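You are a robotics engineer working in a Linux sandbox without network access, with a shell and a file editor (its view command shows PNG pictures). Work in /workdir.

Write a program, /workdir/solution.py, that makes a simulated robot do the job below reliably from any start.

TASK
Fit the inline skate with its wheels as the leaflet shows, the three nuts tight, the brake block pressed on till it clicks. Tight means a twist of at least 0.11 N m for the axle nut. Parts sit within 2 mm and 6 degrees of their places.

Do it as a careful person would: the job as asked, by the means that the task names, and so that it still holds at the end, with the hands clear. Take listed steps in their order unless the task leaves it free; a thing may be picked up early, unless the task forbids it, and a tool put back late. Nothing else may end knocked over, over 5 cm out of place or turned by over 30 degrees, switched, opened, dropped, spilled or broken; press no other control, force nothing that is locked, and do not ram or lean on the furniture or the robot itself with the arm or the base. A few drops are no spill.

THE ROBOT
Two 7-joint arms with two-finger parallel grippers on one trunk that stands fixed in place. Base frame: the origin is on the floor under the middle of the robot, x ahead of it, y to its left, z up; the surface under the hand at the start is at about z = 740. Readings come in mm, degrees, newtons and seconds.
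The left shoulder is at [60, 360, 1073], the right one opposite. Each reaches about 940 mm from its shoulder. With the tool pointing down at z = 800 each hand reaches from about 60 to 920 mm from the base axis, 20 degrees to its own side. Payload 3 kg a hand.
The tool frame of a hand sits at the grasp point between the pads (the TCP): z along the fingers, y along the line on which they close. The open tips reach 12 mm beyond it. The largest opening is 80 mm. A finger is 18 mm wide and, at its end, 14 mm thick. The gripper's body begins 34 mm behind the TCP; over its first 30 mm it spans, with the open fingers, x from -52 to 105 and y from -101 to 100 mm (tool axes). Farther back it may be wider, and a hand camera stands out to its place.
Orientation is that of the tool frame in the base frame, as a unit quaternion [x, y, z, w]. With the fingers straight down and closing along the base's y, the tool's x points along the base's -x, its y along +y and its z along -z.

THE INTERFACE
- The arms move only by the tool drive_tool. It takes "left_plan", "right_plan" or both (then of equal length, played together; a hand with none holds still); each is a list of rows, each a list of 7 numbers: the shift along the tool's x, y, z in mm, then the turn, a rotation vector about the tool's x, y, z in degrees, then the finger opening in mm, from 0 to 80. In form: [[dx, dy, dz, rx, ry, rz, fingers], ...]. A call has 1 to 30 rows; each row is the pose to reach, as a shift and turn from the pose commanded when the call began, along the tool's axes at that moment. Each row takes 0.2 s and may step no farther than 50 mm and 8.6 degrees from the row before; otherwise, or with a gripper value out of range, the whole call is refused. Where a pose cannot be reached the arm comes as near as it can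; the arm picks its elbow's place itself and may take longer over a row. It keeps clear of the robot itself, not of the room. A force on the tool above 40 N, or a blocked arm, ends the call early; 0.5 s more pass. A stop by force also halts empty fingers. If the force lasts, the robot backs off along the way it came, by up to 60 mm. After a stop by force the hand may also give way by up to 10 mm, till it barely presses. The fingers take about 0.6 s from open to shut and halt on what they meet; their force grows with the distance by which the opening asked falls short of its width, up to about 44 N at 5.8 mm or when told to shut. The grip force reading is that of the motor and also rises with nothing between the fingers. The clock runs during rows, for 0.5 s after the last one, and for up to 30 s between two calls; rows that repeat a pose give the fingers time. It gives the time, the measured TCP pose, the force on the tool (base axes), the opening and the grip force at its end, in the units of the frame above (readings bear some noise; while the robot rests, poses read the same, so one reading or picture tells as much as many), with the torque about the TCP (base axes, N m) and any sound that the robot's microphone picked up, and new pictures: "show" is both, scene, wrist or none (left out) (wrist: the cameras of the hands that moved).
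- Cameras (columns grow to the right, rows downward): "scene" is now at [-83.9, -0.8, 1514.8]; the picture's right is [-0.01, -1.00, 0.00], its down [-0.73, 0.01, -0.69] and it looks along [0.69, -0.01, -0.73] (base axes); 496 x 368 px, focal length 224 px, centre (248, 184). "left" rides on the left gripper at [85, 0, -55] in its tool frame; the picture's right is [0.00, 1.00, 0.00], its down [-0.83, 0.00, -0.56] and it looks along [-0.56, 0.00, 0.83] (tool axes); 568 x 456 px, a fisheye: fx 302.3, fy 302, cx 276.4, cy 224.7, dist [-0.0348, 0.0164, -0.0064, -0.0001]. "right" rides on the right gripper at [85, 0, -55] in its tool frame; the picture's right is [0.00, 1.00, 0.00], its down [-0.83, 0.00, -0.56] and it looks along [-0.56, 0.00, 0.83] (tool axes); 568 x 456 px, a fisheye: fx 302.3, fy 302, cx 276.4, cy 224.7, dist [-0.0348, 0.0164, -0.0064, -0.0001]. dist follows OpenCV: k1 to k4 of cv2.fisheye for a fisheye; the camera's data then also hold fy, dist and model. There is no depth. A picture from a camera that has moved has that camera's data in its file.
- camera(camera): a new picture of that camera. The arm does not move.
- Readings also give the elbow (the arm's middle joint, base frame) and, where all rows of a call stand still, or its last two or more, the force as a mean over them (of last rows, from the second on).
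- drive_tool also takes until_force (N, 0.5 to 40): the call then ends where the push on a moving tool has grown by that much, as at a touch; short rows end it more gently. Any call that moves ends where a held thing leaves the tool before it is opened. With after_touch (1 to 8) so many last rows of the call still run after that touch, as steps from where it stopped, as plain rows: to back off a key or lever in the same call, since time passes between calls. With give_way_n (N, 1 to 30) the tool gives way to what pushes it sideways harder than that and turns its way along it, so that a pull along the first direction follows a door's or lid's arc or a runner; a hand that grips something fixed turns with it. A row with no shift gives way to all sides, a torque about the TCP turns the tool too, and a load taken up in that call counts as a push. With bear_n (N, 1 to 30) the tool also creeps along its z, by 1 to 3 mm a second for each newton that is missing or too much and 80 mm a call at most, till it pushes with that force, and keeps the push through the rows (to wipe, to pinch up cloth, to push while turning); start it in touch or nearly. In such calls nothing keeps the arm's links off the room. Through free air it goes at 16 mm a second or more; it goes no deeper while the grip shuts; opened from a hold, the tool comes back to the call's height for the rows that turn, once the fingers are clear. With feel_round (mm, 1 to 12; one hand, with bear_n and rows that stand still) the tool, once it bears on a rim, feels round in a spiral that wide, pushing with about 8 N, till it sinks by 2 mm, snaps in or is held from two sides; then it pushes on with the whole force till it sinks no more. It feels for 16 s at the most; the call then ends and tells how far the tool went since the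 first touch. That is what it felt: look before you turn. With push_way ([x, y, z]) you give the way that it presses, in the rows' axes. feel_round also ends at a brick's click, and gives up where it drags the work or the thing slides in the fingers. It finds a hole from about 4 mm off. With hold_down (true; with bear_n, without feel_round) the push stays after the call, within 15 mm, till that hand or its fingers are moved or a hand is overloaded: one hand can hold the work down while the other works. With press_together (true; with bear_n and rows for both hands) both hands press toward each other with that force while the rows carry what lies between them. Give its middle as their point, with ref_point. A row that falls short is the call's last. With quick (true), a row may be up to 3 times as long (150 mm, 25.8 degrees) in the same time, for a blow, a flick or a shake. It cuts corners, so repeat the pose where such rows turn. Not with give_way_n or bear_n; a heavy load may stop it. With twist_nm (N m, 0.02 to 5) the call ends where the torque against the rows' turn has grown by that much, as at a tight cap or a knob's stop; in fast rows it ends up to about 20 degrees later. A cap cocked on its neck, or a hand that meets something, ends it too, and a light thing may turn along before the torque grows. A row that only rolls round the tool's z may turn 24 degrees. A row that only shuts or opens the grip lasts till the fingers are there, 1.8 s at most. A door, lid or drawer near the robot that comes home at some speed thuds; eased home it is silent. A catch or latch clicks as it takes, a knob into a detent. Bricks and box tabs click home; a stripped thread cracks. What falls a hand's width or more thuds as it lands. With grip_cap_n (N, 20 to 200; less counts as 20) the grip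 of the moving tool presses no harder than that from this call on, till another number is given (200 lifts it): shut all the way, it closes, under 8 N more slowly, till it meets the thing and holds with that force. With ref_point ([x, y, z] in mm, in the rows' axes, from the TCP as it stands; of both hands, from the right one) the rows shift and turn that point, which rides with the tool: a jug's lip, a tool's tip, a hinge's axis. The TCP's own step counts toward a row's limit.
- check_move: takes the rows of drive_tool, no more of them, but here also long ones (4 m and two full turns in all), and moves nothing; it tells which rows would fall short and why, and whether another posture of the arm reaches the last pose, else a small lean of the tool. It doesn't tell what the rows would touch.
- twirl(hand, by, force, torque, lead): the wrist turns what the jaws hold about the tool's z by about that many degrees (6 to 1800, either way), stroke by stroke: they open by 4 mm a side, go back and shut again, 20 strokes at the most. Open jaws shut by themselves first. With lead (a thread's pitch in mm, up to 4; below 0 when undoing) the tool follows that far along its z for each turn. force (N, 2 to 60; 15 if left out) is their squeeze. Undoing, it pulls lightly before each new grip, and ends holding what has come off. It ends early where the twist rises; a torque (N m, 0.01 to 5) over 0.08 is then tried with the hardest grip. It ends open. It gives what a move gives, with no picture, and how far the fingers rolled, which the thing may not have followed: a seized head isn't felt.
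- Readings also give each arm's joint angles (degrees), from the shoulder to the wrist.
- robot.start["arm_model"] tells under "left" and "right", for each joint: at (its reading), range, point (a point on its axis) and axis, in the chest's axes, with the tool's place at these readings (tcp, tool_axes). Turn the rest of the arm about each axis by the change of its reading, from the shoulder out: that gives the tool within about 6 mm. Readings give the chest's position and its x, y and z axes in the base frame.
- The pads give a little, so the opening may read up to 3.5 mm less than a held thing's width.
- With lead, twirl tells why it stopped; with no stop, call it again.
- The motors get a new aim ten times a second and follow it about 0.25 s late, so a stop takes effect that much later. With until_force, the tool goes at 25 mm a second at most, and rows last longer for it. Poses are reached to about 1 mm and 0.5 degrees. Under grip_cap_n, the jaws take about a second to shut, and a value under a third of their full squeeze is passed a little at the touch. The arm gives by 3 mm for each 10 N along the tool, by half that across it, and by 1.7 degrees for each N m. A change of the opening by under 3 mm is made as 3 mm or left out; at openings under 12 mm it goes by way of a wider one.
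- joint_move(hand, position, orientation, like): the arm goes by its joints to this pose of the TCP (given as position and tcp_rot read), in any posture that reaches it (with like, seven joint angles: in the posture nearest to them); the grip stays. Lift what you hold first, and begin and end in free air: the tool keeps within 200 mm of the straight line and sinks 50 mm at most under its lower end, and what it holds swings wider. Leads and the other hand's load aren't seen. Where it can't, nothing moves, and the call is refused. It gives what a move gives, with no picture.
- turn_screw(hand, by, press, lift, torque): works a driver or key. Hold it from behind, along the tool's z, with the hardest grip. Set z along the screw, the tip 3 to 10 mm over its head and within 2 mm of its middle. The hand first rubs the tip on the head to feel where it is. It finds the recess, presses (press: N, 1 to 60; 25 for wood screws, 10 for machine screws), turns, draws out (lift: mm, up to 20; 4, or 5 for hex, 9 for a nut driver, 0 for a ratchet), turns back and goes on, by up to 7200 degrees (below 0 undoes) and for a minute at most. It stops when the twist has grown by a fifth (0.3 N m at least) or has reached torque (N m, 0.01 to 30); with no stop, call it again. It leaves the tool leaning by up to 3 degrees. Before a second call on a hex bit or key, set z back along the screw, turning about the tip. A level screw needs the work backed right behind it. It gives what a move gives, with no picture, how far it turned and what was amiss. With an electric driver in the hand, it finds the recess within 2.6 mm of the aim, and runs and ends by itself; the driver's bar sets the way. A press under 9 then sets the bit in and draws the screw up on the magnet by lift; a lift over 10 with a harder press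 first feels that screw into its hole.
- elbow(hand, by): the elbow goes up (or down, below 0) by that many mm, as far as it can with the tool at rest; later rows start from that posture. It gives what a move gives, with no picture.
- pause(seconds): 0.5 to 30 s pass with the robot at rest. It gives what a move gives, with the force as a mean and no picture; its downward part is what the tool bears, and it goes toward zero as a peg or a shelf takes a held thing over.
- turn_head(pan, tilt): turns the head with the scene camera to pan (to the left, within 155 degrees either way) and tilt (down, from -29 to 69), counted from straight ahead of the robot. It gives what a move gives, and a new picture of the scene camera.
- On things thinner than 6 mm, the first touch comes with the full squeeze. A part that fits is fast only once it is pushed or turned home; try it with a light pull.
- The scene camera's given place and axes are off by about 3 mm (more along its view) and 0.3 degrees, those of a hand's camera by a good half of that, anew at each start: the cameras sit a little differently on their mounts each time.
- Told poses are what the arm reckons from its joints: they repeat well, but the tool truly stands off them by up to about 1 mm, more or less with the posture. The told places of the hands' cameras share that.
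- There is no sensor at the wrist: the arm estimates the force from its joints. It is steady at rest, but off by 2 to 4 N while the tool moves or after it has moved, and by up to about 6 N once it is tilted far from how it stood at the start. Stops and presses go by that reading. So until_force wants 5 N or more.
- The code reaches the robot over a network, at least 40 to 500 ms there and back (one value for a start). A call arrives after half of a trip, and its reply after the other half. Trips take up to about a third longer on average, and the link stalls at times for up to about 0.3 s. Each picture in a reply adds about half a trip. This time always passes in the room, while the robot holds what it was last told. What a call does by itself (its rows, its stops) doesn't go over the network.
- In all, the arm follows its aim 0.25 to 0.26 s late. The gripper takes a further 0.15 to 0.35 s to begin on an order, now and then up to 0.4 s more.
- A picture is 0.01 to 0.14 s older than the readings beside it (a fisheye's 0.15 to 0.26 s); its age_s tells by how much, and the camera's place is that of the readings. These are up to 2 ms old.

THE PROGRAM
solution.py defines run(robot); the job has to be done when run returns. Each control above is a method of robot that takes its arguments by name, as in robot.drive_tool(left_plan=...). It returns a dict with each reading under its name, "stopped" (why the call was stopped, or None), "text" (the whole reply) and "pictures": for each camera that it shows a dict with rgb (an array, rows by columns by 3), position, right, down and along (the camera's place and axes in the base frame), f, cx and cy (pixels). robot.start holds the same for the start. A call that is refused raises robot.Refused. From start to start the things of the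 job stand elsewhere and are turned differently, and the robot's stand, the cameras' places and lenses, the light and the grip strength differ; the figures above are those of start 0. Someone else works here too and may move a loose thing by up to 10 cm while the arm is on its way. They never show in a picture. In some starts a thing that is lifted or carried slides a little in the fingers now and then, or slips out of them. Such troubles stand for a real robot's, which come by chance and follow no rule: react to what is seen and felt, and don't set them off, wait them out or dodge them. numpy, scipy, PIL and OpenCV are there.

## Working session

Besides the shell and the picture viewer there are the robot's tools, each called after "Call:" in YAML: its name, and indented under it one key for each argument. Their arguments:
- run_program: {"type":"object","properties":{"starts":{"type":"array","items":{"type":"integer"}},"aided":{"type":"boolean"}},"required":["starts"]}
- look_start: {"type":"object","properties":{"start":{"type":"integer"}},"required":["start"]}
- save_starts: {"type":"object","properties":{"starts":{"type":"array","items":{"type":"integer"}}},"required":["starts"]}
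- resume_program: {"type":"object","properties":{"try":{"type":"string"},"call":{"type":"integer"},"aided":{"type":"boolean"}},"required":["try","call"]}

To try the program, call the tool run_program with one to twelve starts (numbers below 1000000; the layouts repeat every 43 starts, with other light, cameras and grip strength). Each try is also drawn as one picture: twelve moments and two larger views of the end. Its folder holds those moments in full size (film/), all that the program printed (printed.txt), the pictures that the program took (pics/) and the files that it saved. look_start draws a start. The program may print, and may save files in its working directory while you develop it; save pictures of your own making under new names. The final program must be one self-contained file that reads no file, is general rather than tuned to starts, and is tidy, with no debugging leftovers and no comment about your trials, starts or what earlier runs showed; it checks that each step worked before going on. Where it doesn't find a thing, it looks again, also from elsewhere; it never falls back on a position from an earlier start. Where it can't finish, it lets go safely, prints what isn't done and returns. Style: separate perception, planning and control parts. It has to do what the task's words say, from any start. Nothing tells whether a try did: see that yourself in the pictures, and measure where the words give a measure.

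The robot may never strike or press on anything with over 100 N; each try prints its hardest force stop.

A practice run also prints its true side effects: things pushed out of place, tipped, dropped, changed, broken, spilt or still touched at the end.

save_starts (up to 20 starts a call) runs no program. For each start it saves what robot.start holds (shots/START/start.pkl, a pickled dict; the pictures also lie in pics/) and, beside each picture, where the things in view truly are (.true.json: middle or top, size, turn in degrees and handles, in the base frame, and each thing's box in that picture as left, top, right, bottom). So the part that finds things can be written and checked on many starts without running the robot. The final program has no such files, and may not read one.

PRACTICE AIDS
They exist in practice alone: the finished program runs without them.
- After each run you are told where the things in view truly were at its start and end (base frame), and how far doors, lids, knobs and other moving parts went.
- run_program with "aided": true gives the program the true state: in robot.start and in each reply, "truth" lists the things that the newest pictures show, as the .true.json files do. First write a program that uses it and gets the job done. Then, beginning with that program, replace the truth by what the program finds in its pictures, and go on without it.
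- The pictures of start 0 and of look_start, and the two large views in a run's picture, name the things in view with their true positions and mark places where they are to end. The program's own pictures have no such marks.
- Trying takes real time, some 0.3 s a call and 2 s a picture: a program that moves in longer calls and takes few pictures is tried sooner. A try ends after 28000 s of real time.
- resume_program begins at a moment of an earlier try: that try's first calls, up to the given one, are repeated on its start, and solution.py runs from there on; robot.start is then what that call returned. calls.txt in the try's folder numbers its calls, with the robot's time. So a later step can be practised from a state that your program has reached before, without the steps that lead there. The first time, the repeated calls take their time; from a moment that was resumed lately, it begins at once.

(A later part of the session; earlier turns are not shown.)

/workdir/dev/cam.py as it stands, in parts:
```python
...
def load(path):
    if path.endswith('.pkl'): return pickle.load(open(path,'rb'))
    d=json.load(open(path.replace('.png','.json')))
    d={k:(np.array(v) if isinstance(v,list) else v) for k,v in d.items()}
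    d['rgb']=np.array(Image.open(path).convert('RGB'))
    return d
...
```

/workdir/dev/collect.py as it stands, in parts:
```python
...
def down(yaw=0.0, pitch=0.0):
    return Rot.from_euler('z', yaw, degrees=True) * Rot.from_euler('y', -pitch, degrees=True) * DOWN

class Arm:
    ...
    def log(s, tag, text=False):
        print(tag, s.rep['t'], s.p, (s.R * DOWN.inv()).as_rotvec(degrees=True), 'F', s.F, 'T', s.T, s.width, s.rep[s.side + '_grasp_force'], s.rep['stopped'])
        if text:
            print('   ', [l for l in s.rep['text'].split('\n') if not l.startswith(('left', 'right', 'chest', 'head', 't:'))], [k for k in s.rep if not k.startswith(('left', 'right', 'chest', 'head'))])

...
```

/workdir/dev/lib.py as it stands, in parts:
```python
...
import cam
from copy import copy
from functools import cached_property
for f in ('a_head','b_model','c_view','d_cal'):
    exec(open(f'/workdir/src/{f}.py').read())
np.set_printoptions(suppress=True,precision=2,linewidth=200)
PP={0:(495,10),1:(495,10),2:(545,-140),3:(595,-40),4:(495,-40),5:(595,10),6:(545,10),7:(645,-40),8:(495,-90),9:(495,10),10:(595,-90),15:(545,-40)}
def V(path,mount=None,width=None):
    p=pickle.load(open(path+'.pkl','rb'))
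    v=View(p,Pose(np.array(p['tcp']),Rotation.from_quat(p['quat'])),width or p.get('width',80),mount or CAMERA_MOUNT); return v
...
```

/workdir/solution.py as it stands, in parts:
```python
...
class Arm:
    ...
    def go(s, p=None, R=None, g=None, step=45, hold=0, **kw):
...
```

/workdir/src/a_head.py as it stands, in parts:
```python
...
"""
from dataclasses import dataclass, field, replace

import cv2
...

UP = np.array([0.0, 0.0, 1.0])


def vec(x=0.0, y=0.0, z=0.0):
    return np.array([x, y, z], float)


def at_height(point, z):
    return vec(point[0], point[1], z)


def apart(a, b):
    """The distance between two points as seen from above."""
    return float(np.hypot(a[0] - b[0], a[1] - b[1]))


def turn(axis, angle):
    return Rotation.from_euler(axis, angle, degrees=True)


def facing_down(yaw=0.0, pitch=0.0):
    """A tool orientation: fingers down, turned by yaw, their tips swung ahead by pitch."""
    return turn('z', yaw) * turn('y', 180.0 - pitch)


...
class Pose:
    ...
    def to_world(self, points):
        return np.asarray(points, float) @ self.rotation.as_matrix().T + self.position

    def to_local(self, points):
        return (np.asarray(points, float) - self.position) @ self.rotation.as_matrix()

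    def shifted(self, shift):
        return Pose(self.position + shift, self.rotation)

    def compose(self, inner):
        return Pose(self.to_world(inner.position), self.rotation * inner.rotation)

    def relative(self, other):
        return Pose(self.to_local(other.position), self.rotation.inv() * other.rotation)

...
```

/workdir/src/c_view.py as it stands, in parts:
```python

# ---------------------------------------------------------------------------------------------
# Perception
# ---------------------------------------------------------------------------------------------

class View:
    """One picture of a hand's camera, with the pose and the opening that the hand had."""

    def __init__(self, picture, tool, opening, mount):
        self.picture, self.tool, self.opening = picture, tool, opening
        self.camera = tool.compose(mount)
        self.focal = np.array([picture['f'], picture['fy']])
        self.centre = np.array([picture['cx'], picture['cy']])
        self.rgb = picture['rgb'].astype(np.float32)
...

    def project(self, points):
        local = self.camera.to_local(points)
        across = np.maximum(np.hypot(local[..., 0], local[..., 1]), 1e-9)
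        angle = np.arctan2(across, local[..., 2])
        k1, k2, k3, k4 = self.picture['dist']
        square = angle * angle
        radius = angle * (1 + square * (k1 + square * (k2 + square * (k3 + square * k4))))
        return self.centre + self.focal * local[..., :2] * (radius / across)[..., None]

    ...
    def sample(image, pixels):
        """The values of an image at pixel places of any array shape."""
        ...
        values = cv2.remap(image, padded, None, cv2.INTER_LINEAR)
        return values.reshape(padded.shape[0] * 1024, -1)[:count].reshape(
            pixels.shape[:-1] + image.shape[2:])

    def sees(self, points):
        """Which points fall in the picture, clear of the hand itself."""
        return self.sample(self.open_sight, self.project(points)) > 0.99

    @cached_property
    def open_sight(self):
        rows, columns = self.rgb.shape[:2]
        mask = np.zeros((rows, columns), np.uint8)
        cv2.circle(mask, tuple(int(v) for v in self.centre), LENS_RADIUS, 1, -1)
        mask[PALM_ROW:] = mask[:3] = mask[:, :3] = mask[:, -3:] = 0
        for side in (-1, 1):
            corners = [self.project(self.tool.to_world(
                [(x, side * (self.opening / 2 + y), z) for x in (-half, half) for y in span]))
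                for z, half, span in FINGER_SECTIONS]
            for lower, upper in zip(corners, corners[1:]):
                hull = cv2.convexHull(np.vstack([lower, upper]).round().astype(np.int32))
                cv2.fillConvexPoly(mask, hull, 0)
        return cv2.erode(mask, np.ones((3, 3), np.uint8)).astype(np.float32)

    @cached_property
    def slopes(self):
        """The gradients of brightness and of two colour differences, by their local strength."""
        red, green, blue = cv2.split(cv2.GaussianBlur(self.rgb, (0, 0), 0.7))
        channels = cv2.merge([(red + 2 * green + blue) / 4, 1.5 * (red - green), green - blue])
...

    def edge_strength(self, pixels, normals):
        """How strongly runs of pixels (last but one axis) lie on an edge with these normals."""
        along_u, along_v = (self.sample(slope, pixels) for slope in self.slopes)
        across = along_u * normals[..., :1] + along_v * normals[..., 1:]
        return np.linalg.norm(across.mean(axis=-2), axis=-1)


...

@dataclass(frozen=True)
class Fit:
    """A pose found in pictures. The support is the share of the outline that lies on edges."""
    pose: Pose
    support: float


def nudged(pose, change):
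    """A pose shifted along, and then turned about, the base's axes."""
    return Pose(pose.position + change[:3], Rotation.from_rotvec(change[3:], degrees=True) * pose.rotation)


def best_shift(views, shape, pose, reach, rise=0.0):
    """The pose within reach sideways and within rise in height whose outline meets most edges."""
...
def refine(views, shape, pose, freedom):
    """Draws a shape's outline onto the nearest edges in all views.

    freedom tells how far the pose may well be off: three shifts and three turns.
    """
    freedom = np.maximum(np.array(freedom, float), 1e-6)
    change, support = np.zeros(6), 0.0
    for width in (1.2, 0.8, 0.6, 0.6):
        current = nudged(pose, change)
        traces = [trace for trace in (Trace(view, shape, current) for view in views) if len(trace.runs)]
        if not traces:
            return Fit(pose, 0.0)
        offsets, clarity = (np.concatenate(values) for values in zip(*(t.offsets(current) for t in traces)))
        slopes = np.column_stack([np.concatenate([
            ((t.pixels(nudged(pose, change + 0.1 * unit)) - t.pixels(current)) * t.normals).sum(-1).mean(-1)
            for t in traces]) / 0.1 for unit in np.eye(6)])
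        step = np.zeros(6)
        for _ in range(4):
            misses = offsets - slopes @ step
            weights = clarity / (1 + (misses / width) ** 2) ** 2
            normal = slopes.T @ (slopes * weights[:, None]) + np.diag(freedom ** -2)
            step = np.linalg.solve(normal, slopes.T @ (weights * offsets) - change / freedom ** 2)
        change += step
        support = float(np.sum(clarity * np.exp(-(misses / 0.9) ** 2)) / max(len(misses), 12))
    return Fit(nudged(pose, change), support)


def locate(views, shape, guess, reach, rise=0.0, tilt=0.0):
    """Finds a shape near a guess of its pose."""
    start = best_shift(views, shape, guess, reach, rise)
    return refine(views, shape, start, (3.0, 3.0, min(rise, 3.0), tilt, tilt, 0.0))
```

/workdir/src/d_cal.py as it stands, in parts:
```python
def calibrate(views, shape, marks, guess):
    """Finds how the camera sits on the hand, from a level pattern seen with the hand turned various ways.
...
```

View /tmp/m.png

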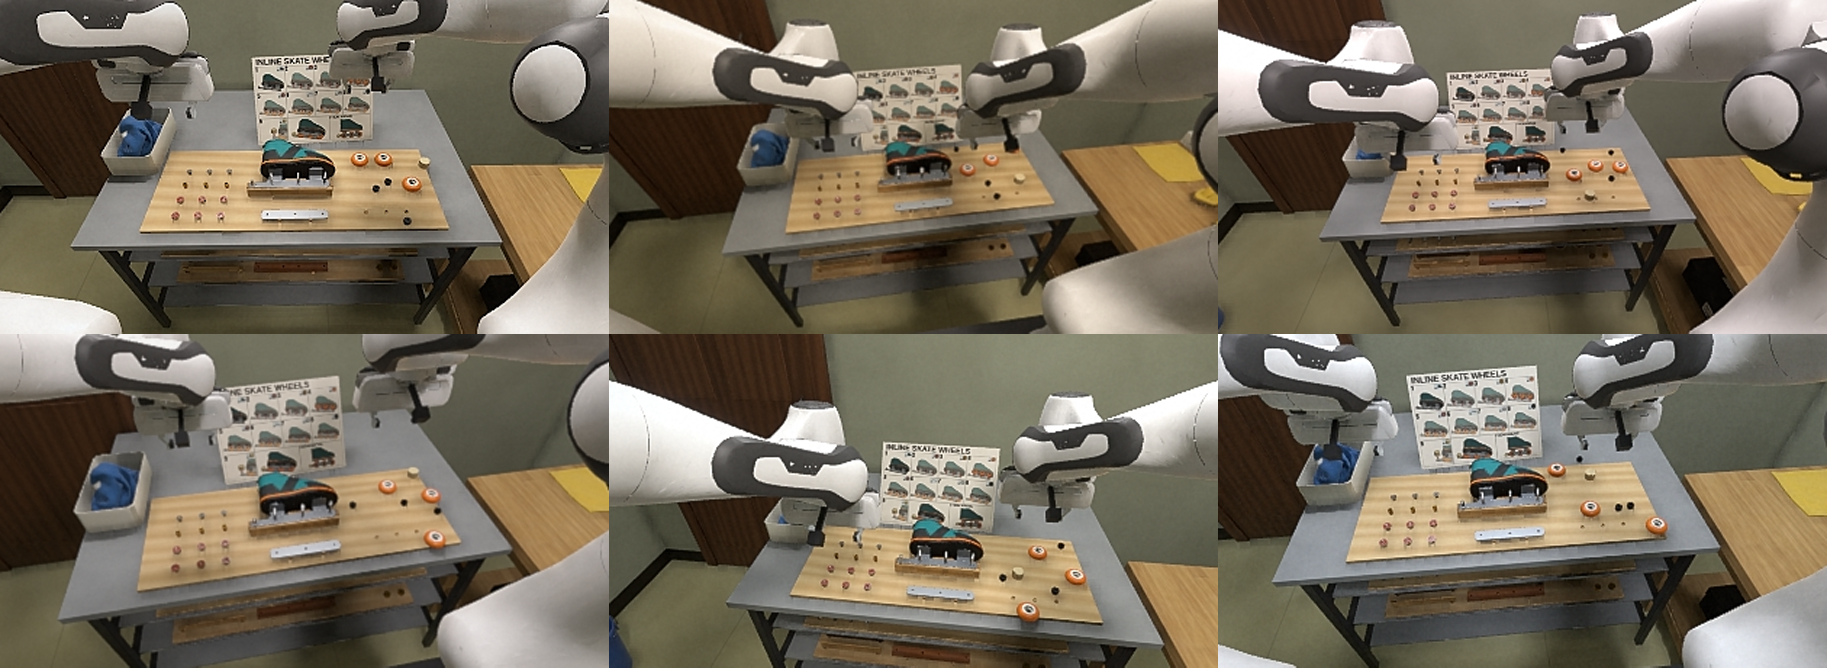

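```bash
cd /workdir/src; python3 - <<'E'
s=open('a_head.py').read()
s=s.replace("from dataclasses import dataclass, field, replace\n","from copy import copy\nfrom dataclasses import dataclass, field, replace\nfrom functools import cached_property\nfrom typing import Callable\n")
s=s.replace('''UP = np.array([0.0, 0.0, 1.0])
''','''# ---------------------------------------------------------------------------------------------
# Geometry
# ---------------------------------------------------------------------------------------------

UP = np.array([0.0, 0.0, 1.0])
''')
s=s.replace('''@dataclass(frozen=True)
class Pose:''','''def heading_of(rotation):
    """The yaw of a tool orientation, counted within the range that the wrist can turn through."""
    across = rotation.apply(vec(y=1.0))
    return float((np.degrees(np.arctan2(-across[0], across[1])) + 120.0) % 360.0 - 120.0)


def circle(radius, z, count):
    angle = np.arange(count) * 2 * np.pi / count
    return np.column_stack([radius * np.cos(angle), radius * np.sin(angle), np.full(count, z)])


@dataclass(frozen=True, eq=False)
class Pose:''')
s=s.replace('''    def compose(self, inner):''','''    def raised_to(self, z):
        return Pose(at_height(self.position, z), self.rotation)

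    def compose(self, inner):''')
s+='''

def between(start, goal, step, angle):
    """Tool poses from just after start up to goal, at most one step and one angle apart."""
    headings = [heading_of(pose.rotation) for pose in (start, goal)]
    first, last = (turn('z', -heading) * pose.rotation for heading, pose in zip(headings, (start, goal)))
    swing = (last * first.inv()).as_rotvec(degrees=True)
    shift, spin = goal.position - start.position, headings[1] - headings[0]
    count = int(np.ceil(max(np.linalg.norm(shift) / step, (abs(spin) + np.linalg.norm(swing)) / angle, 1)))
    return [Pose(start.position + share * shift,
                 turn('z', headings[0] + share * spin) * Rotation.from_rotvec(share * swing, degrees=True) * first)
            for share in np.arange(1, count + 1) / count]
'''
open('a_head.py','w').write(s)
s=open('c_view.py').read()
s=s.replace('''        mask[PALM_ROW:] = mask[:3] = mask[:, :3] = mask[:, -3:] = 0
''','''        palm = PALM_ROW - PALM_BEND * (np.arange(columns) - self.centre[0]) ** 2
        mask[np.arange(rows)[:, None] > palm] = mask[:3] = mask[:, :3] = mask[:, -3:] = 0
''')
s=s.replace('''    def edge_strength(self, pixels, normals):''','''    @cached_property
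    def tints(self):
        """Redness, yellowness and brightness of each pixel, as logarithms against the bare board."""
        smooth = cv2.GaussianBlur(self.rgb, (0, 0), 0.7)
        red, green, blue = np.log(smooth + 6).transpose(2, 0, 1)
        tints = np.dstack([red - green, green - blue, green])
        exposed = smooth[..., 0] < 247
        wood = exposed & (self.open_sight > 0) & (np.abs(tints - WOOD_TINT) < WOOD_SPREAD).all(axis=2)
        reference = np.median(tints[wood], axis=0) if wood.sum() > 2000 else WOOD_TINT
        return np.where(exposed[..., None], tints - reference, 0.0).astype(np.float32)

    def edge_strength(self, pixels, normals):''')
s=s.replace('''    """A pose found in pictures. The support is the share of the outline that lies on edges."""
    pose: Pose
    support: float
''','''    """A pose found in pictures."""
    pose: Pose
    support: float = 0.0    # the share of the outline that lies on edges
    runs: int = 0           # how many runs of outline were in sight

    @property
    def evidence(self):
        return (self.support - 0.3) * self.runs
''')
s=s.replace("    change, support = np.zeros(6), 0.0\n","    change = np.zeros(6)\n").replace("return Fit(pose, 0.0)","return Fit(pose)")
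s=s.replace('''        support = float(np.sum(clarity * np.exp(-(misses / 0.9) ** 2)) / max(len(misses), 12))
    return Fit(nudged(pose, change), support)''','''    support = np.sum(clarity * np.exp(-(misses / 0.9) ** 2)) / max(len(misses), 12)
    return Fit(nudged(pose, change), float(support), len(misses))''')
s=s.replace('''def locate(views, shape, guess, reach, rise=0.0, tilt=0.0):
    """Finds a shape near a guess of its pose."""
    start = best_shift(views, shape, guess, reach, rise)
    return refine(views, shape, start, (3.0, 3.0, min(rise, 3.0), tilt, tilt, 0.0))''','''def locate(views, shape, guess, reach, rise=0.0, tilt=0.0, spin=0.0):
    """Finds a shape near a guess of its pose."""
    start = best_shift(views, shape, guess, reach, rise)
    return refine(views, shape, start, (3.0, 3.0, min(rise, 3.0), tilt, tilt, spin))''')
open('c_view.py','w').write(s)
E
cat > b_model.py <<'E'


# ---------------------------------------------------------------------------------------------
# Model of the robot, in the axes of a hand's tool
# ---------------------------------------------------------------------------------------------

SIDES = {'left': 1.0, 'right': -1.0}
SHOULDER = vec(60.0, 360.0, 1073.0)
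WRIST_BACK, WRIST_OFFSET, ARM_LENGTH = 207.0, 88.0, 719.4
WRIST_MIDDLE = -45.0                    # the middle of the last joint's range
TIP, FINGER_HALF_WIDTH = 12.0, 9.0
WIDEST = 80.0
PITCH_RANGE = (-50.0, 25.0)             # how far a hand can lean with its fingertips on a surface
# Cross-sections of a finger: z, half its width, and from where to where it lies outside the pad.
FINGER_SECTIONS = ((TIP, 8.0, (0.7, 12.0)), (5.0, 9.0, (0.7, 15.0)), (-6.0, 9.0, (0.7, 18.0)),
                   (-7.0, 9.0, (5.0, 19.0)), (-20.0, 11.0, (10.0, 27.0)), (-34.0, 12.0, (16.0, 36.0)))
HAND_BODY = np.vstack([
    [(x, y, z) for x, z in ((-17, -34), (0, -34), (17, -34), (-25, -50), (25, -50)) for y in range(-100, 101, 10)],
    [(x, y, z) for x, z in ((70, -56), (87, -48), (105, -68), (-30, -45), (-52, -45)) for y in range(-30, 31, 15)],
    circle(60.0, -120.0, 12), circle(60.0, -200.0, 12)])
CAMERA_MOUNT = Pose(vec(85.0, 0.0, -55.0), turn('y', -34.19) * turn('z', 90.0))
LENS_RADIUS, PALM_ROW, PALM_BEND = 300, 422, 0.0007     # the part of a picture that shows the room


# ---------------------------------------------------------------------------------------------
# Model of the kit. Its frame lies on the board under the middle of the plate, x toward the boot.
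# ---------------------------------------------------------------------------------------------

@dataclass(frozen=True, eq=False)
class Shape:
    """The edges of a part, about its own z axis."""
    rings: tuple = ()       # (radius, z) or (radius, z, x, y): circles that show as edges
    drums: tuple = ()       # (radius, bottom, top): cylinders whose flanks show as edges
    covers: tuple = ()      # (radius, bottom, top): cylinders that only hide what is behind them
    lines: tuple = ()       # (start, end): straight edges

    def raised(self, by):
        return Shape(tuple((radius, z + by, *rest) for radius, z, *rest in self.rings),
                     tuple((radius, bottom + by, top + by) for radius, bottom, top in self.drums),
                     tuple((radius, bottom + by, top + by) for radius, bottom, top in self.covers),
                     tuple((start + by * UP, end + by * UP) for start, end in self.lines))

    def __add__(self, other):
        return Shape(self.rings + other.rings, self.drums + other.drums,
                     self.covers + other.covers, self.lines + other.lines)


def on_both_faces(height, *radii):
    return tuple((radius, z) for radius in radii for z in (-height / 2, height / 2))


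def plate_edges(start, end):
    return tuple((vec(x, start, 2.0), vec(x, end, 2.0)) for x in (-16.0, 16.0))


@dataclass(frozen=True, eq=False)
class Kind:
    """A kind of part. Its frame lies in its middle."""
    name: str
    count: int
    shape: Shape
    width: float
    height: float
    grip: float             # how far above its middle the tool holds it
    colour: Callable        # of redness, yellowness and brightness: how well a pixel matches
    patch: tuple            # the radii between which that colour shows from above
    length: float = 0.0     # by how much it is longer than wide
    has_top: bool = False   # whether it matters which way up it is


BEARING = Kind('bearing', 6, Shape(on_both_faces(7, 6.2, 9.45) + ((11, -3.5), (4.5, 3.5)), ((11, -3.5, 3.5),)),
               width=22, height=7, grip=9.5, patch=(6, 9.5),
               colour=lambda red, yellow, light: (red - yellow / 1.9 > 0.09) & (yellow < 0.05))
SPACER = Kind('spacer', 3, Shape(on_both_faces(10, 6.4, 4.1), ((6.4, -5, 5),)),
              width=13, height=10, grip=8.5, patch=(0, 6.5),
              colour=lambda red, yellow, light: (yellow - 1.9 * red > 0.15) & (yellow > 0.12))
WHEEL = Kind('wheel', 3, Shape(on_both_faces(23, 17.7, 11), covers=((17.7, -11.5, 11.5), (28, -6, 6))),
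             width=60, height=23, grip=5.5, patch=(19, 29),
             colour=lambda red, yellow, light: (red > 0.2) & (yellow > 0.12))
PLATE = Kind('plate', 1, Shape(tuple((3.6, 2, 0, y) for y in (-80, 0, 80)), lines=plate_edges(-80, 80)),
             width=32, height=4, grip=9.3, patch=(0, 15), length=162,
             colour=lambda red, yellow, light: (red < -0.09) & (yellow < -0.17))
WASHER = Kind('washer', 3, Shape(on_both_faces(2, 9, 3.6), ((9, -1, 1),)),
              width=18, height=2, grip=9.5, patch=(4, 9),
              colour=lambda red, yellow, light: (red < -0.05) & (yellow < -0.11) & (light > -0.9))
NUT = Kind('nut', 3, Shape(((10.5, 8), (10.5, -3.3), (3.3, 8), (8, -8), (3.5, -8)), ((10.5, -3.3, 8), (8, -8, -3.3))),
           width=21.5, height=16, grip=10, patch=(0, 10), has_top=True,
           colour=lambda red, yellow, light: (red < -0.08) * (yellow < -0.15) * np.clip(-light, 0, 1))
BLOCK = Kind('brake block', 1, Shape(((17, 11), (17, -12.5), (5.5, -12.5)), ((17, -12.5, 11),)),
             width=34, height=25, grip=14, patch=(0, 16), has_top=True,
             colour=lambda red, yellow, light: (np.abs(red + 0.075) < 0.04) & (yellow - 1.9 * red > 0.03))
WOOD_TINT, WOOD_SPREAD = np.array([0.2, 0.34, 4.9]), np.array([0.11, 0.18, 0.8])

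# The axles and the brake stud, from their tips down.
HOLE = Shape(((3.6, 0),))
THREAD = Shape(((2.1, 0),), ((3, -20, -0.8),))
AXLE = THREAD + Shape(((3.9, -20), (3.9, -43.3), (6.9, -45)), ((3.9, -43.3, -20),))
STUD = Shape(((4.3, 0), (5, -17)), ((5, -17, -0.8),))
AXLE_TIPS = {'middle axle': vec(101, -10, 81.5), 'toe axle': vec(101, -90, 81.5), 'heel axle': vec(101, 70, 81.5)}
STUD_TIP = vec(97.5, 128, 54.5)
SKATE_LEAN = turn('y', 0.9)


@dataclass(frozen=True, eq=False)
class Step:
    """One step of the leaflet."""
    name: str
    kind: Kind
    seat: float             # where the part's middle ends, from the tip of its axle or stud
    caught: float           # how far its underside must pass that tip for it to be threaded
    press: float = 0.0      # the force that brings it down while it is held
    prod: float = None      # the opening at which the fingertips then push it home


LOWER_BEARING = Step('lower bearing', BEARING, seat=-39.7, caught=3, press=28, prod=12)
SPACER_STEP = Step('spacer', SPACER, seat=-31.2, caught=3, press=10)
WHEEL_STEP = Step('wheel', WHEEL, seat=-31.3, caught=30, press=20, prod=24)
UPPER_BEARING = Step('upper bearing', BEARING, seat=-22.7, caught=3, press=10, prod=12)
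PLATE_STEP = Step('plate', PLATE, seat=-16.5, caught=4, press=10)
WASHER_STEP = Step('washer', WASHER, seat=-13.6, caught=4, press=6)
NUT_STEP = Step('nut', NUT, seat=-4.7, caught=2)
BLOCK_STEP = Step('brake block', BLOCK, seat=-3.5, caught=2.5, press=18, prod=0)
THREAD_PITCH, THREAD_TURNS = 1.0, 5.4   # a nut runs freely for at least so many turns
TIGHTENING_TORQUE = 0.22                # N m, twice what the task asks

TABLE_HEIGHT, BOARD_THICKNESS = 740.0, 12.0
BOARD = (-45.0, 295.0, -440.0, 440.0)
PEG_ROWS = ((BEARING, 0, 11.5), (BEARING, 60, 11.5), (SPACER, 120, 13.0), (WASHER, 180, 13.0))
PEGGED = [(kind, vec(x, y, z)) for kind, x, z in PEG_ROWS for y in (215, 280, 345)]
PLATE_REST = vec(0, 0, 12.0)
PLATE_HOLES = [vec(0, y, 14.0) for y in (-80, 0, 80)]
PEGS = [place[:2] for _, place in PEGGED] + [(20, y) for y in (-215, -275, -335)]
# What stands about the parts: x from, x to, y from, y to, height.
SKATE = ((136, 270, -45, 142, 96), (136, 222, -130, -45, 90),       # boot
         (62, 140, -118, 152, 38), (70, 132, -121, 101, 64),        # cradle and frame, wheels
         (90, 112, -101, 81, 86), (80, 115, 111, 145, 64))          # nuts, brake block
RAILS = ((-22, 22, -52, -38, 12), (-22, 22, 38, 52, 12))
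SURROUNDINGS = ((170, 480, 452, 640, 115),) + tuple(                # basket, leaning leaflet
    (335 + 0.33 * (height - 10), 560, -290, 295, height) for height in (10, 40, 70, 100, 140, 190, 255))
E
cat > e_detect.py <<'E'


@dataclass(frozen=True, eq=False)
class Thing:
    """A part that still lies about."""
    kind: Kind
    pose: Pose


def colour_response(views, kind, frame, area, z, cell=1.5):
    """How much each place of a level area looks like a patch of a kind's colour.

    Returns the places, the responses, and the turn of the patch that answered best.
    """
    xs, ys = np.arange(area[0], area[1], cell), np.arange(area[2], area[3], cell)
    places = np.stack(np.meshgrid(xs, ys, [z], indexing='ij'), axis=-1)[:, :, 0]
    points = frame.to_world(places)
    inner, outer = kind.patch
    span = np.arange(-(count := int((outer + 12 + kind.length / 2) / cell)), count + 1) * cell
    offsets = np.stack(np.meshgrid(span, span, [0.0], indexing='ij'), axis=-1)[:, :, 0]
    best, turns = np.zeros(places.shape[:2]), np.zeros(places.shape[:2])
    for view in views:
        way = view.camera.position - points
        seen = view.sees(points) & (way[..., 2] > 0.55 * np.linalg.norm(way, axis=-1))
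        match = seen * view.sample(kind.colour(*view.tints.transpose(2, 0, 1)).astype(np.float32),
                                   view.project(points))
        for angle in range(-90, 90, 6) if kind.length else (0,):
            local = Pose(vec(), turn('z', angle)).to_local(offsets)
            radius = np.hypot(local[..., 0], np.maximum(np.abs(local[..., 1]) - kind.length / 2, 0))
            patch, border = (inner <= radius) & (radius <= outer), np.abs(radius - outer - 8) <= 3
            response = cv2.filter2D(match, -1, patch / patch.sum() - border / border.sum())
            turns = np.where(response > best, angle, turns)
            best = np.maximum(best, response)
    return places, best, turns


def find_kit(view):
    """The kit's frame, from the pattern of the six red bearings in one view, or None."""
    marks = np.array([place for kind, place in PEGGED if kind is BEARING])
    middle, board, cell = marks.mean(axis=0), TABLE_HEIGHT + BOARD_THICKNESS, 1.5
    below = Pose(at_height(view.camera.position, board))
    places, response, _ = colour_response([view], BEARING, below, (-300, 400, -350, 350), middle[2] + 3.5, cell)
    response = np.minimum(ndimage.maximum_filter(response, 3), 0.5) + 0.2 * response
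    best, frame = 0.0, None
    for yaw in range(-40, 41, 2):
        shifts = np.round(turn('z', yaw).apply(marks - middle)[:, :2] / cell).astype(int)
        score = np.mean([np.roll(response, -shift, axis=(0, 1)) for shift in shifts], axis=0)
        if score.max() > best:
            best = score.max()
            found = below.to_world(places[np.unravel_index(score.argmax(), score.shape)])
            frame = Pose(at_height(found - turn('z', yaw).apply(middle), board), turn('z', yaw))
    if frame is None:
        return None
    seen = [locate([view], BEARING.shape, Pose(frame.to_world(mark)), 3.0).support > 0.3 for mark in marks]
    return frame if sum(seen) >= 5 else None


def recognise(views, kind, guess, reach, rise):
    """Finds a part near a guess, whichever way it lies."""
    def tried(rotation, slack):
        return locate(views, kind.shape, Pose(guess.position, rotation), reach, rise, slack, slack)

    upright = guess.rotation if kind.length else Rotation.identity()
    fits = [tried(upright, 3.0)]
    if kind.has_top:
        fits.append(tried(turn('x', 180), 3.0))
    if not kind.length and guess.tilt > LEVEL:
        fits.append(tried(guess.rotation, 8.0))
    if not kind.length and max(fit.support for fit in fits) < CLEAR_SUPPORT:
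        leans = (15, 30, 90) + ((150,) if kind.has_top else ())
        fits += [tried(turn('z', way) * turn('y', lean), 8.0) for lean in leans for way in range(0, 360, 30)]
    best = max(fits, key=lambda fit: fit.evidence)
    if best.pose.tilt > 90 and not kind.has_top:
        best = replace(best, pose=Pose(best.pose.position, best.pose.rotation * turn('x', 180)))
    if best.pose.tilt < LEVEL:
        level = Pose(best.pose.position, turn('z', best.pose.yaw))
        best = refine(views, kind.shape, level, (1, 1, 1, 0, 0, 1.0 if kind.length else 0))
    return best


def detect(views, kind, site):
    """All parts of a kind that the views show on or beside the board."""
    places, response, turns = colour_response(views, kind, site.kit, SEARCH_AREA, kind.height / 2 + 3)
    response[~site.may_hold_parts(places)] = 0
    peaks = (response == ndimage.maximum_filter(response, int(kind.width * 0.8))) & (response > 0.22)
    fits = []
    for index in sorted(zip(*np.nonzero(peaks)), key=lambda index: -response[index])[:kind.count + 4]:
        guess = site.kit.compose(Pose(places[index] - 3 * UP, turn('z', turns[index])))
        near = sorted((view for view in views if view.sees(guess.position[None])[0]),
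                      key=lambda view: apart(view.camera.position, guess.position))
        if near:
            fits.append(recognise(near[:3], kind, guess, 9.0, 12.0))
    things = []
    for fit in sorted(fits, key=lambda fit: -fit.support):
        if fit.support > FAINT_SUPPORT and all(
                apart(fit.pose.position, thing.pose.position) > 0.7 * kind.width for thing in things):
            things.append(Thing(kind, fit.pose))
    return things
E
python3 - <<'E'
s=open('/workdir/src/c_view.py').read()
s=s.replace('''class View:''','''EDGE_FLOOR = 2.0            # grey levels a pixel: weaker gradients count as grain
RUN_PIXELS = 7.0            # the length of one run of an outline
CLEAR_SUPPORT, FAINT_SUPPORT = 0.55, 0.36
LEVEL = 4.0                 # a part that leans by less counts as level
SEARCH_AREA = (-130, 420, -530, 530)


class View:''',1)
open('/workdir/src/c_view.py','w').write(s)
E
cat > f_plan.py <<'E'


# ---------------------------------------------------------------------------------------------
# Planning
# ---------------------------------------------------------------------------------------------

EXACT_REACH, ROUGH_REACH = 12.0, 5.0    # reach to spare for fitting, and for merely moving parts
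YAWS = np.arange(-60, 120, 15)


def shoulder_of(side):
    return SHOULDER * vec(1, SIDES[side], 1)


def reach_to_spare(side, tool):
    """How much farther an arm could stretch with its tool at this pose."""
    wrist = tool.to_local(shoulder_of(side)) + WRIST_BACK * UP
    return ARM_LENGTH - np.hypot(wrist[2], np.hypot(wrist[0], wrist[1]) - WRIST_OFFSET)


def finger_points(opening, sections=FINGER_SECTIONS):
    return np.array([(x, side * (opening / 2 + y), z) for z, half, span in sections
                     for x in (-half, 0.0, half) for y in span for side in (-1, 1)])


def body_points(kind):
    """Points on the rims of a part, in its own frame."""
    return np.vstack([circle(kind.width / 2, z, 12) + vec(y=y) for z in (-kind.height / 2, kind.height / 2)
                      for y in np.linspace(-kind.length / 2, kind.length / 2, 1 + int(kind.length / 20))])


@dataclass(frozen=True, eq=False)
class Load:
    """A part in a hand."""
    kind: Kind
    pose: Pose              # in the tool's frame
    width: float            # what the opening reads on it


def hand_points(opening, load=None):
    if load is None:
        return np.vstack([HAND_BODY, finger_points(opening)])
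    return np.vstack([HAND_BODY, finger_points(load.width), load.pose.to_world(body_points(load.kind))])


@dataclass(eq=False)
class Post:
    """An axle or the brake stud, with the steps that are done on it."""
    name: str
    tip: Pose
    bare: Shape
    done: list = field(default_factory=list)

    def shape(self):
        """What shows of it now."""
        shape = self.bare
        for step in self.done:
            if step is PLATE_STEP:
                top = step.seat + PLATE.height / 2
                shape = (replace(THREAD, drums=((3, top, -0.8),)) + HOLE.raised(top)
                         + Shape(lines=plate_edges(-8, 8)).raised(step.seat))
            else:
                shape += step.kind.shape.raised(step.seat)
        return shape

    def height_of(self, point):
        return point[2] - self.tip.position[2]

    def point_at(self, height):
        return self.tip.to_world(height * UP)


class Site:
    """Where the kit is, what still lies about, and what a hand has to keep clear of."""

    def __init__(self, kit):
        self.kit = kit
        self.things = [Thing(kind, kit.compose(Pose(place))) for kind, place in PEGGED + [(PLATE, PLATE_REST)]]
        self.axles = [Post(name, kit.compose(Pose(tip, SKATE_LEAN)), AXLE) for name, tip in AXLE_TIPS.items()]
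        self.stud = Post('brake stud', kit.compose(Pose(STUD_TIP, SKATE_LEAN)), STUD)

    def of_kind(self, kind):
        return [thing for thing in self.things if thing.kind is kind]

    def side_of(self, point):
        return 'left' if self.kit.to_local(point)[1] > 20 else 'right'

    @staticmethod
    def inside(places, box, margin=0.0):
        x, y = places[..., 0], places[..., 1]
        return (box[0] - margin < x) & (x < box[1] + margin) & (box[2] - margin < y) & (y < box[3] + margin)

    def may_hold_parts(self, places):
        """Which places of the kit's frame are not covered by the skate."""
        return ~np.any([self.inside(places, box) for box in SKATE], axis=0)

    def height_over_floor(self, points):
        """How far the lowest of some points lies above the board or the table."""
        places = self.kit.to_local(points)
        return np.min(places[:, 2] + BOARD_THICKNESS * ~self.inside(places, BOARD, 3.0))

    def obstacles(self, without=None):
        """Columns in the kit's frame: middle x and y, half sizes, corner radius and height."""
        columns = [((x0 + x1) / 2, (y0 + y1) / 2, (x1 - x0) / 2, (y1 - y0) / 2, 0, height)
                   for x0, x1, y0, y1, height in SKATE + RAILS + SURROUNDINGS]
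        columns += [(x, y, 0, 0, 5, 14) for x, y in PEGS
                    if without is None or apart(self.kit.to_local(without.pose.position), (x, y)) > 4]
        for thing in self.things:
            if thing is not without:
                top = self.kit.to_local(thing.pose.to_world(body_points(thing.kind)))[:, 2].max()
                for y in np.linspace(-0.5, 0.5, 1 + int(thing.kind.length / 20)) * thing.kind.length:
                    x, y, _ = self.kit.to_local(thing.pose.to_world(vec(y=y)))
                    columns.append((x, y, 0, 0, thing.kind.width / 2, top))
        return np.array(columns, float)

    def clearance(self, points, obstacles):
        """The least distance from some points to the obstacles; below zero inside one."""
        places = self.kit.to_local(points)[:, None]
        beyond = np.abs(places[..., :2] - obstacles[:, :2]) - obstacles[:, 2:4]
        beside = np.linalg.norm(np.maximum(beyond, 0), axis=-1) + np.minimum(beyond.max(axis=-1), 0) - obstacles[:, 4]
        above = places[..., 2] - obstacles[:, 5]
        return np.min(np.where((beside > 0) & (above > 0), np.hypot(beside, above), np.maximum(beside, above)))


def plan_route(site, start, goal, points):
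    """Waypoints that take the points of a hand to a goal over the top of everything in the way."""
    obstacles = site.obstacles()
    wanted = np.clip(site.clearance(goal.to_world(points), obstacles) - 1, 3.0, 12.0)
    routes = []
    for height in np.arange(min(start.position[2], goal.position[2]), site.kit.position[2] + 175, 12.0):
        first, last = (pose.raised_to(max(height, pose.position[2])) for pose in (start, goal))
        room = min(site.clearance(pose.to_world(points), obstacles) for pose in [first] + between(first, last, 12, 8))
        routes.append((min(room, wanted), -height, [first, last, goal]))
        if room >= wanted:
            break
    return max(routes, key=lambda route: route[:2])[2] if routes else [goal]


def plan_viewpoint(site, side, tool, points):
    """The pose nearest to a wanted one that an arm reaches with its hand clear."""
    obstacles = site.obstacles()
    inward = at_height(shoulder_of(side) - tool.position, 0.0)
    for _ in range(60):
        if reach_to_spare(side, tool) < ROUGH_REACH:
            tool = tool.shifted(4 * inward / np.linalg.norm(inward))
        elif site.clearance(tool.to_world(points), obstacles) < 8:
            tool = tool.shifted(site.kit.rotation.apply(vec(-2, 0, 4)))
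        else:
            break
    return tool


def plan_views(site, side, target, rotation, offsets, points):
    """Poses from which to look at a target. An offset's y counts toward the arm's own side."""
    heading = turn('z', heading_of(rotation))
    own_side = np.sign(heading.inv().apply(shoulder_of(side) - target)[1])
    for offset in offsets:
        yield plan_viewpoint(site, side, Pose(target + heading.apply(vec(1, own_side, 1) * offset), rotation), points)


@dataclass(frozen=True, eq=False)
class Grasp:
    side: str
    tool: Pose
    opening: float
    exact: bool             # whether the part can go from this grasp straight onto the skate
    release: float          # the pitch at which it comes nearest to standing upright
    cost: float


def grasp_rotations(site, thing):
    """The ways to hold a thing: a rotation, whether it is exact, the release pitch and a cost."""
    if thing.kind.length:
        yaw = (thing.pose.yaw + 90 - YAWS[0]) % 180 + YAWS[0]
        for roll in (7.0, 0.0, -7.0):
            yield turn('z', yaw) * turn('x', roll) * facing_down(), True, 0.0, 0.0
        return
    tilt, axis = thing.pose.tilt, thing.pose.axis
    yaws = YAWS + site.kit.yaw
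    if tilt < LEVEL:
        for yaw in yaws:
            for pitch in (0.0, 10.0, 18.0, PITCH_RANGE[1]):
                yield facing_down(yaw, pitch), pitch == 0, pitch, 0.03 * abs(yaw - site.kit.yaw) + 0.1 * pitch
        return
    if tilt < 170:
        way = np.degrees(np.arctan2(axis[1], axis[0]))
        yaws = [(way + off - YAWS[0]) % 180 + YAWS[0] for off in (0, -8, 8)]
    for yaw in yaws:
        lean = np.degrees(np.arctan2(turn('z', -yaw).apply(axis)[0], axis[2]))
        for pitch in np.arange(PITCH_RANGE[0], PITCH_RANGE[1] + 1, 12.5):
            for swing in (lean, lean - 360 * np.sign(lean)):
                release = np.clip(pitch + swing, *PITCH_RANGE)
                left_over = abs(pitch + swing - release)
                yield facing_down(yaw, pitch), False, release, 0.5 * left_over + 0.05 * abs(pitch)


def plan_grasp(site, thing, fitter):
    """The best grasp on a thing that the arm on the fitter's side is to fit, or None."""
    kind, obstacles, grasps = thing.kind, site.obstacles(without=thing), []
    for rotation, exact, release, cost in grasp_rotations(site, thing):
        level = thing.pose.tilt < LEVEL
        back = UP if kind.length else -rotation.apply(UP)
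        wanted = Pose(thing.pose.position + back * (kind.grip if level else 5.0), rotation)
        for opening in (kind.width + 14, kind.width + 8):
            gap = site.height_over_floor(wanted.to_world(finger_points(opening, FINGER_SECTIONS[:1])))
            tool = wanted.shifted(UP * max(0.0, 1.0 - gap))
            lowest_pad = tool.to_world(TIP * UP)[2] + 0.5 * kind.width * abs(rotation.apply(vec(y=1))[2])
            if lowest_pad > thing.pose.position[2] + max(kind.height / 2 - 3, 0.5):
                continue
            room = site.clearance(tool.to_world(hand_points(opening)), obstacles)
            price = cost + 2.0 * max(0.0, 8 - room) + 10 * max(0.0, 2 - room) + 0.5 * (kind.width + 14 - opening)
            for side in SIDES:
                spare = reach_to_spare(side, tool)
                if spare > ROUGH_REACH:
                    direct = exact and side == fitter and spare > EXACT_REACH
                    detour = 0 if direct else 25 + 5 * (side != site.side_of(tool.position))
                    grasps.append(Grasp(side, tool, opening, direct, release, price + detour + 20 / spare))
    return min(grasps, key=lambda grasp: grasp.cost, default=None)


def plan_set_down(site, side, start, load, pitch, fitter):
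    """A pose that puts a load on a free place of the board where the fitter can take it, or None."""
    kind, obstacles, options = load.kind, site.obstacles(), []
    empty, loaded = hand_points(kind.width + 14), hand_points(0.0, load)
    margin = max(kind.width / 2 - 5, 20)
    places = [site.kit.to_world(vec(x, y)) for x in np.arange(BOARD[0] + margin, 230, 20) for y in range(-390, 400, 20)]
    for place in sorted(places, key=lambda place: apart(place, start.position)):
        regrasp = Pose(place + UP * (kind.height / 2 + kind.grip), facing_down(site.kit.yaw))
        if reach_to_spare(fitter, regrasp) < EXACT_REACH + 18:
            continue
        room = min(site.clearance(regrasp.to_world(empty), obstacles),
                   site.clearance(place + body_points(kind), obstacles) - 8)
        for yaw in site.kit.yaw + np.array([0, -30, 30, -60, 60, 90]) if room > 3 else ():
            rotation = facing_down(yaw, pitch)
            tool = Pose(place - rotation.apply(load.pose.position), rotation)
            tool = tool.shifted(-UP * site.height_over_floor(tool.to_world(loaded)))
            if reach_to_spare(side, tool) > EXACT_REACH:
                least = min(room, site.clearance(tool.to_world(empty), obstacles))
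                options.append((least, tool))
                if least > 12:
                    return tool
    return max(options, key=lambda option: option[0], default=(0, None))[1]


def choose_fitter(site, kind, post):
    """The arm that is to fit a part: the one on the parts' side, if it reaches the post."""
    over_post = Pose(post.point_at(10.0), facing_down(site.kit.yaw))
    near = [site.side_of(thing.pose.position) for thing in site.of_kind(kind)]
    return max(SIDES, key=lambda side: (min(reach_to_spare(side, over_post), EXACT_REACH), near.count(side)))
E
```

```text
(no output)
```

```bash
cd /workdir/src; grep -n -B2 -A12 "def stroke\|22" /workdir/runs/018_start0/solution.py | sed -n 1,40p | cut -c1-200
cat > g_control.py <<'E'


# ---------------------------------------------------------------------------------------------
# Control
# ---------------------------------------------------------------------------------------------

ROWS_PER_CALL = 30
TOUCH_FORCE, GIVE_WAY_FORCE, PROD_FORCE = 5.0, 3.0, 30.0
STROKE = 240.0


class Interrupted(Exception):
    """A move was stopped by something in the way, or the hand lost what it held."""


class Arm:
    """One arm. It keeps the pose that it was last told, from which all rows are counted."""

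    def __init__(self, robot, side):
        self.robot, self.side = robot, side
        self.mount, self.load, self.heard = CAMERA_MOUNT, None, set()
        self.read(robot.start)
        self.aim, self.opening = self.tool, WIDEST

    def read(self, reply):
        self.tool = Pose(np.array(reply[f'{self.side}_position'], float),
                         Rotation.from_quat(reply[f'{self.side}_tcp_rot']))
        self.width = reply[f'{self.side}_grip_width']
        self.wrist = reply[f'{self.side}_joint angles'][6]
        if reply.get('heard'):
            self.heard.add(str(reply['heard']))

    @property
    def height(self):
        return self.tool.position[2]

    @property
    def load_pose(self):
        return self.tool.compose(self.load.pose)

    def play(self, stages, **options):
        """Runs through pairs of a pose and an opening. Tells whether it ended on an awaited touch."""
        for first in range(0, len(stages), ROWS_PER_CALL):
            part = stages[first:first + ROWS_PER_CALL]
            steps = [(self.aim.relative(pose), opening) for pose, opening in part]
            rows = [[*step.position.tolist(), *step.rotation.as_rotvec(degrees=True).tolist(), float(opening)]
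                    for step, opening in steps]
            reply = self.robot.drive_tool(**{f'{self.side}_plan': rows}, **options)
            self.read(reply)
            self.aim, self.opening = part[-1]
            stopped = reply['stopped'] or ''
            touched = 'until_force' in options and 'as much as was asked' in stopped
            if touched:
                self.aim = min((pose for pose, _ in part), key=lambda pose: abs(pose.position[2] - self.height))
                self.aim = self.aim.raised_to(self.height)
            elif stopped or 'bear_n' in options or np.linalg.norm(self.aim.position - self.tool.position) > 3:
                self.aim = self.tool
            if self.load and ('left the tool' in stopped or self.width < self.load.width - 6):
                lost, self.load = self.load, None
                raise Interrupted(f'the {lost.kind.name} slipped out of the {self.side} hand')
            if touched:
                return True
            if stopped:
                raise Interrupted(f'the {self.side} arm was stopped: {stopped}')
        return False

    def move(self, *waypoints, opening=None, step=45.0):
        """Goes through some poses and comes to rest at the last."""
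        poses = [self.aim]
        for waypoint in waypoints:
            if not np.allclose(waypoint.position, poses[-1].position) or waypoint.rotation is not poses[-1].rotation:
                poses += between(poses[-1], waypoint, step, 8.0)
        opening = self.opening if opening is None else opening
        self.play([(pose, opening) for pose in poses[1:] + poses[-1:]])

    def settle(self, goal):
        """Goes to a pose, then corrects its aim until the tool reads as standing there."""
        self.move(goal)
        for _ in range(4):
            miss = goal.position - self.tool.position
            twist = (goal.rotation * self.tool.rotation.inv()).as_rotvec(degrees=True)
            if np.hypot(*miss[:2]) < 0.32 and np.abs(twist[:2]).max() < 0.7 and abs(twist[2]) < 0.4:
                return
            aim = nudged(self.aim, 0.8 * np.concatenate([at_height(miss, 0.0), twist]))
            aside = nudged(aim, np.array([2.0, 2.0, 0.0, 0.0, 0.0, 1.2]))     # small steps are swallowed
            self.play([(pose, self.opening) for pose in (aside, aim, aim)])

    def rise(self, by, step=45.0):
        self.move(self.aim.shifted(by * UP), step=step)

    def lower(self, slowly, then=0.0, axis=UP):
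        """Goes down along an axis, first slowly and then faster, until it touches something."""
        halfway, end = self.aim.shifted(-slowly * axis), self.aim.shifted(-(slowly + then) * axis)
        poses = between(self.aim, halfway, 2.0, 8.0) if slowly > 0 else []
        poses += between(halfway, end, 5.0, 8.0) if then > 0 else []
        return self.play([(pose, self.opening) for pose in poses + [end]], until_force=TOUCH_FORCE)

    def bear(self, force, done=lambda: False):
        """Pushes down, giving way sideways, until done or until the tool sinks no more."""
        for _ in range(6):
            before = self.height
            self.play([(self.aim, self.opening)] * 8, bear_n=force, give_way_n=GIVE_WAY_FORCE)
            if done() or before - self.height < 0.5:
                return

    def set_fingers(self, opening):
        self.play([(self.aim, opening)] * 2)

    def release(self, gap=5.0):
        load, self.load = self.load, None
        self.set_fingers(load.kind.width + gap)

    def look(self):
        picture = self.robot.camera(camera=self.side)['pictures'][self.side]
        return View(picture, self.tool, self.width, self.mount)

    def middle_heading(self):
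        """The yaw at which the wrist is in the middle of its range."""
        return heading_of(self.tool.rotation) + self.wrist - WRIST_MIDDLE

    def stroke(self, middle, opening):
        """Takes a new grip on a nut and turns it clockwise by one stroke, following its thread."""
        here = self.aim
        start = Pose(here.position, turn('z', middle + STROKE / 2 - heading_of(here.rotation)) * here.rotation)
        end = Pose(here.position - UP * THREAD_PITCH * STROKE / 360, turn('z', -STROKE) * start.rotation)
        self.play([(pose, opening) for pose in [here] + between(here, start, 5.0, 22.0) + [start]]
                  + [(pose, 0.0) for pose in [start, start] + between(start, end, 5.0, 22.0)])

    def twirl(self, by):
        """Turns a nut on clockwise. Tells whether it reached the tightening torque."""
        reply = self.robot.twirl(hand=self.side, by=by, force=15, torque=TIGHTENING_TORQUE, lead=THREAD_PITCH)
        self.read(reply)
        self.aim, self.opening = self.tool, self.width
        return 'torque asked for' in (reply['stopped'] or '')
E
cat > h_job.py <<'E'


# ---------------------------------------------------------------------------------------------
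# The job
# ---------------------------------------------------------------------------------------------

PARKING = vec(430.0, 480.0, 1000.0)
KIT_LOOKOUTS = ((560, 220), (620, 80), (660, 300), (480, 380), (480, 20), (700, -100))
SURVEY = ((40, 260, 168, -20), (130, 345, 168, -20), (230, 255, 150, 0), (230, 365, 150, 0))
WIDER_SURVEY = ((50, 80, 168, -20), (20, 400, 168, -20), (150, 190, 175, -10), (150, 440, 175, -10))
PART_VIEWS = ((45, 45, 55), (0, 0, 36), (20, -50, 55), (65, 0, 65))     # from the top of the part
POST_VIEWS = ((20, 38, 45), (20, -38, 45), (50, 0, 50), (-5, 0, 45))    # from the tip of the post
HOPS = [vec()] + [radius * turn('z', way).apply(vec(1.0)) for radius, ways in (
    (1.0, (0, 180, 90, 270)), (1.9, (0, 180, 45, 225, 135, 315, 90, 270))) for way in ways]
SEATED = 1.2                # a part that stands no prouder than this is home


class Unfinished(Exception):
    """The job cannot go on."""


class Job:
    def __init__(self, robot):
        self.arms = {side: Arm(robot, side) for side in SIDES}
        self.site = None
        self.parked = set()
        self.to_fit = {kind: kind.count for kind in (BEARING, SPACER, WHEEL, PLATE, WASHER, NUT, BLOCK)}
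        self.to_do = [(step, axle) for step in (LOWER_BEARING, SPACER_STEP, WHEEL_STEP, UPPER_BEARING)
                      for axle in AXLE_TIPS]
        self.to_do += [(PLATE_STEP, 'middle axle')]
        self.to_do += [(step, axle) for step in (WASHER_STEP, NUT_STEP) for axle in AXLE_TIPS]
        self.to_do += [(BLOCK_STEP, 'brake stud')]

    def work(self):
        self.set_up()
        posts = {post.name: post for post in self.site.axles + [self.site.stud]}
        while self.to_do:
            step, name = self.to_do[0]
            self.fit(step, posts[name])
            self.to_do.pop(0)

    def wind_up(self):
        """Puts down what is still held, and takes both hands clear."""
        for arm in self.arms.values():
            try:
                if arm.load:
                    self.set_down(arm, 0.0, arm.side)
                self.park(arm)
            except (Interrupted, Unfinished) as trouble:
                print(f'The {arm.side} hand could not withdraw: {trouble}')

    # Getting about

    def travel(self, arm, goal, opening=None):
        """Takes a hand to a pose; an empty one sets its opening once it has risen."""
        self.parked.discard(arm.side)
        if self.site is None:
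            arm.move(goal)
            return
        points = hand_points(max(arm.opening, opening or 0.0), arm.load)
        first, *rest = plan_route(self.site, arm.aim, goal, points)
        if opening is not None and first.position[2] > arm.aim.position[2] + 1 and rest:
            arm.move(first)
        arm.move(first, *rest, opening=opening)

    def park(self, arm):
        if arm.side not in self.parked:
            self.travel(arm, Pose(PARKING * vec(1, SIDES[arm.side], 1), facing_down()), WIDEST)
            self.parked.add(arm.side)

    def use(self, side):
        """The arm of a side, once the other one is out of its way."""
        for other in self.arms.values():
            if other.side != side:
                self.park(other)
        return self.arms[side]

    def view_from(self, arm, tool, opening=None):
        self.travel(arm, tool, opening)
        return arm.look()

    # Finding the kit and its parts

    def set_up(self):
        left = self.use('left')
        for x, y in KIT_LOOKOUTS:
            kit = find_kit(self.view_from(left, Pose(vec(x, y, TABLE_HEIGHT + 210), facing_down(0, -25))))
            if kit:
                break
        else:
            raise Unfinished('the board with the bearings is nowhere to be seen')
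        self.site = Site(kit)
        rings = [place for kind, place in PEGGED if kind is BEARING]
        self.site = Site(self.calibrate_arm(left, BEARING.shape, rings, kit))
        right = self.use('right')
        self.survey(right, [self.survey_pose('right', spot) for spot in SURVEY], (WHEEL, NUT, BLOCK))
        plate = self.examine(right, self.site.of_kind(PLATE)[0], facing_down(kit.yaw), WIDEST)
        if plate is None:
            self.search(PLATE, right, kit.position)
        for plate in self.site.of_kind(PLATE):
            holes = [vec(0, y, PLATE.height / 2) for y in (-80, 0, 80)]
            self.calibrate_arm(right, HOLE, holes, plate.pose)
        for kind in (WHEEL, NUT, BLOCK):
            if len(self.site.of_kind(kind)) < kind.count:
                self.search(kind, right)

    def feel_board(self, arm):
        """The height of the board, as this arm feels it at a free place."""
        site, points = self.site, hand_points(20.0)
        spots = [Pose(site.kit.to_world(vec(x, SIDES[arm.side] * y, TIP)), facing_down(site.kit.yaw))
                 for y in (150, 130, 180, 240, 310) for x in (-15, 15, 45)]
        for spot in spots:
            if site.clearance(spot.to_world(points), site.obstacles()) > 14:
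                self.travel(arm, spot.shifted(20 * UP), 20.0)
                touched = arm.lower(30.0)
                height = arm.height - TIP
                arm.rise(30.0)
                if touched and abs(height - site.kit.position[2]) < 7:
                    return height
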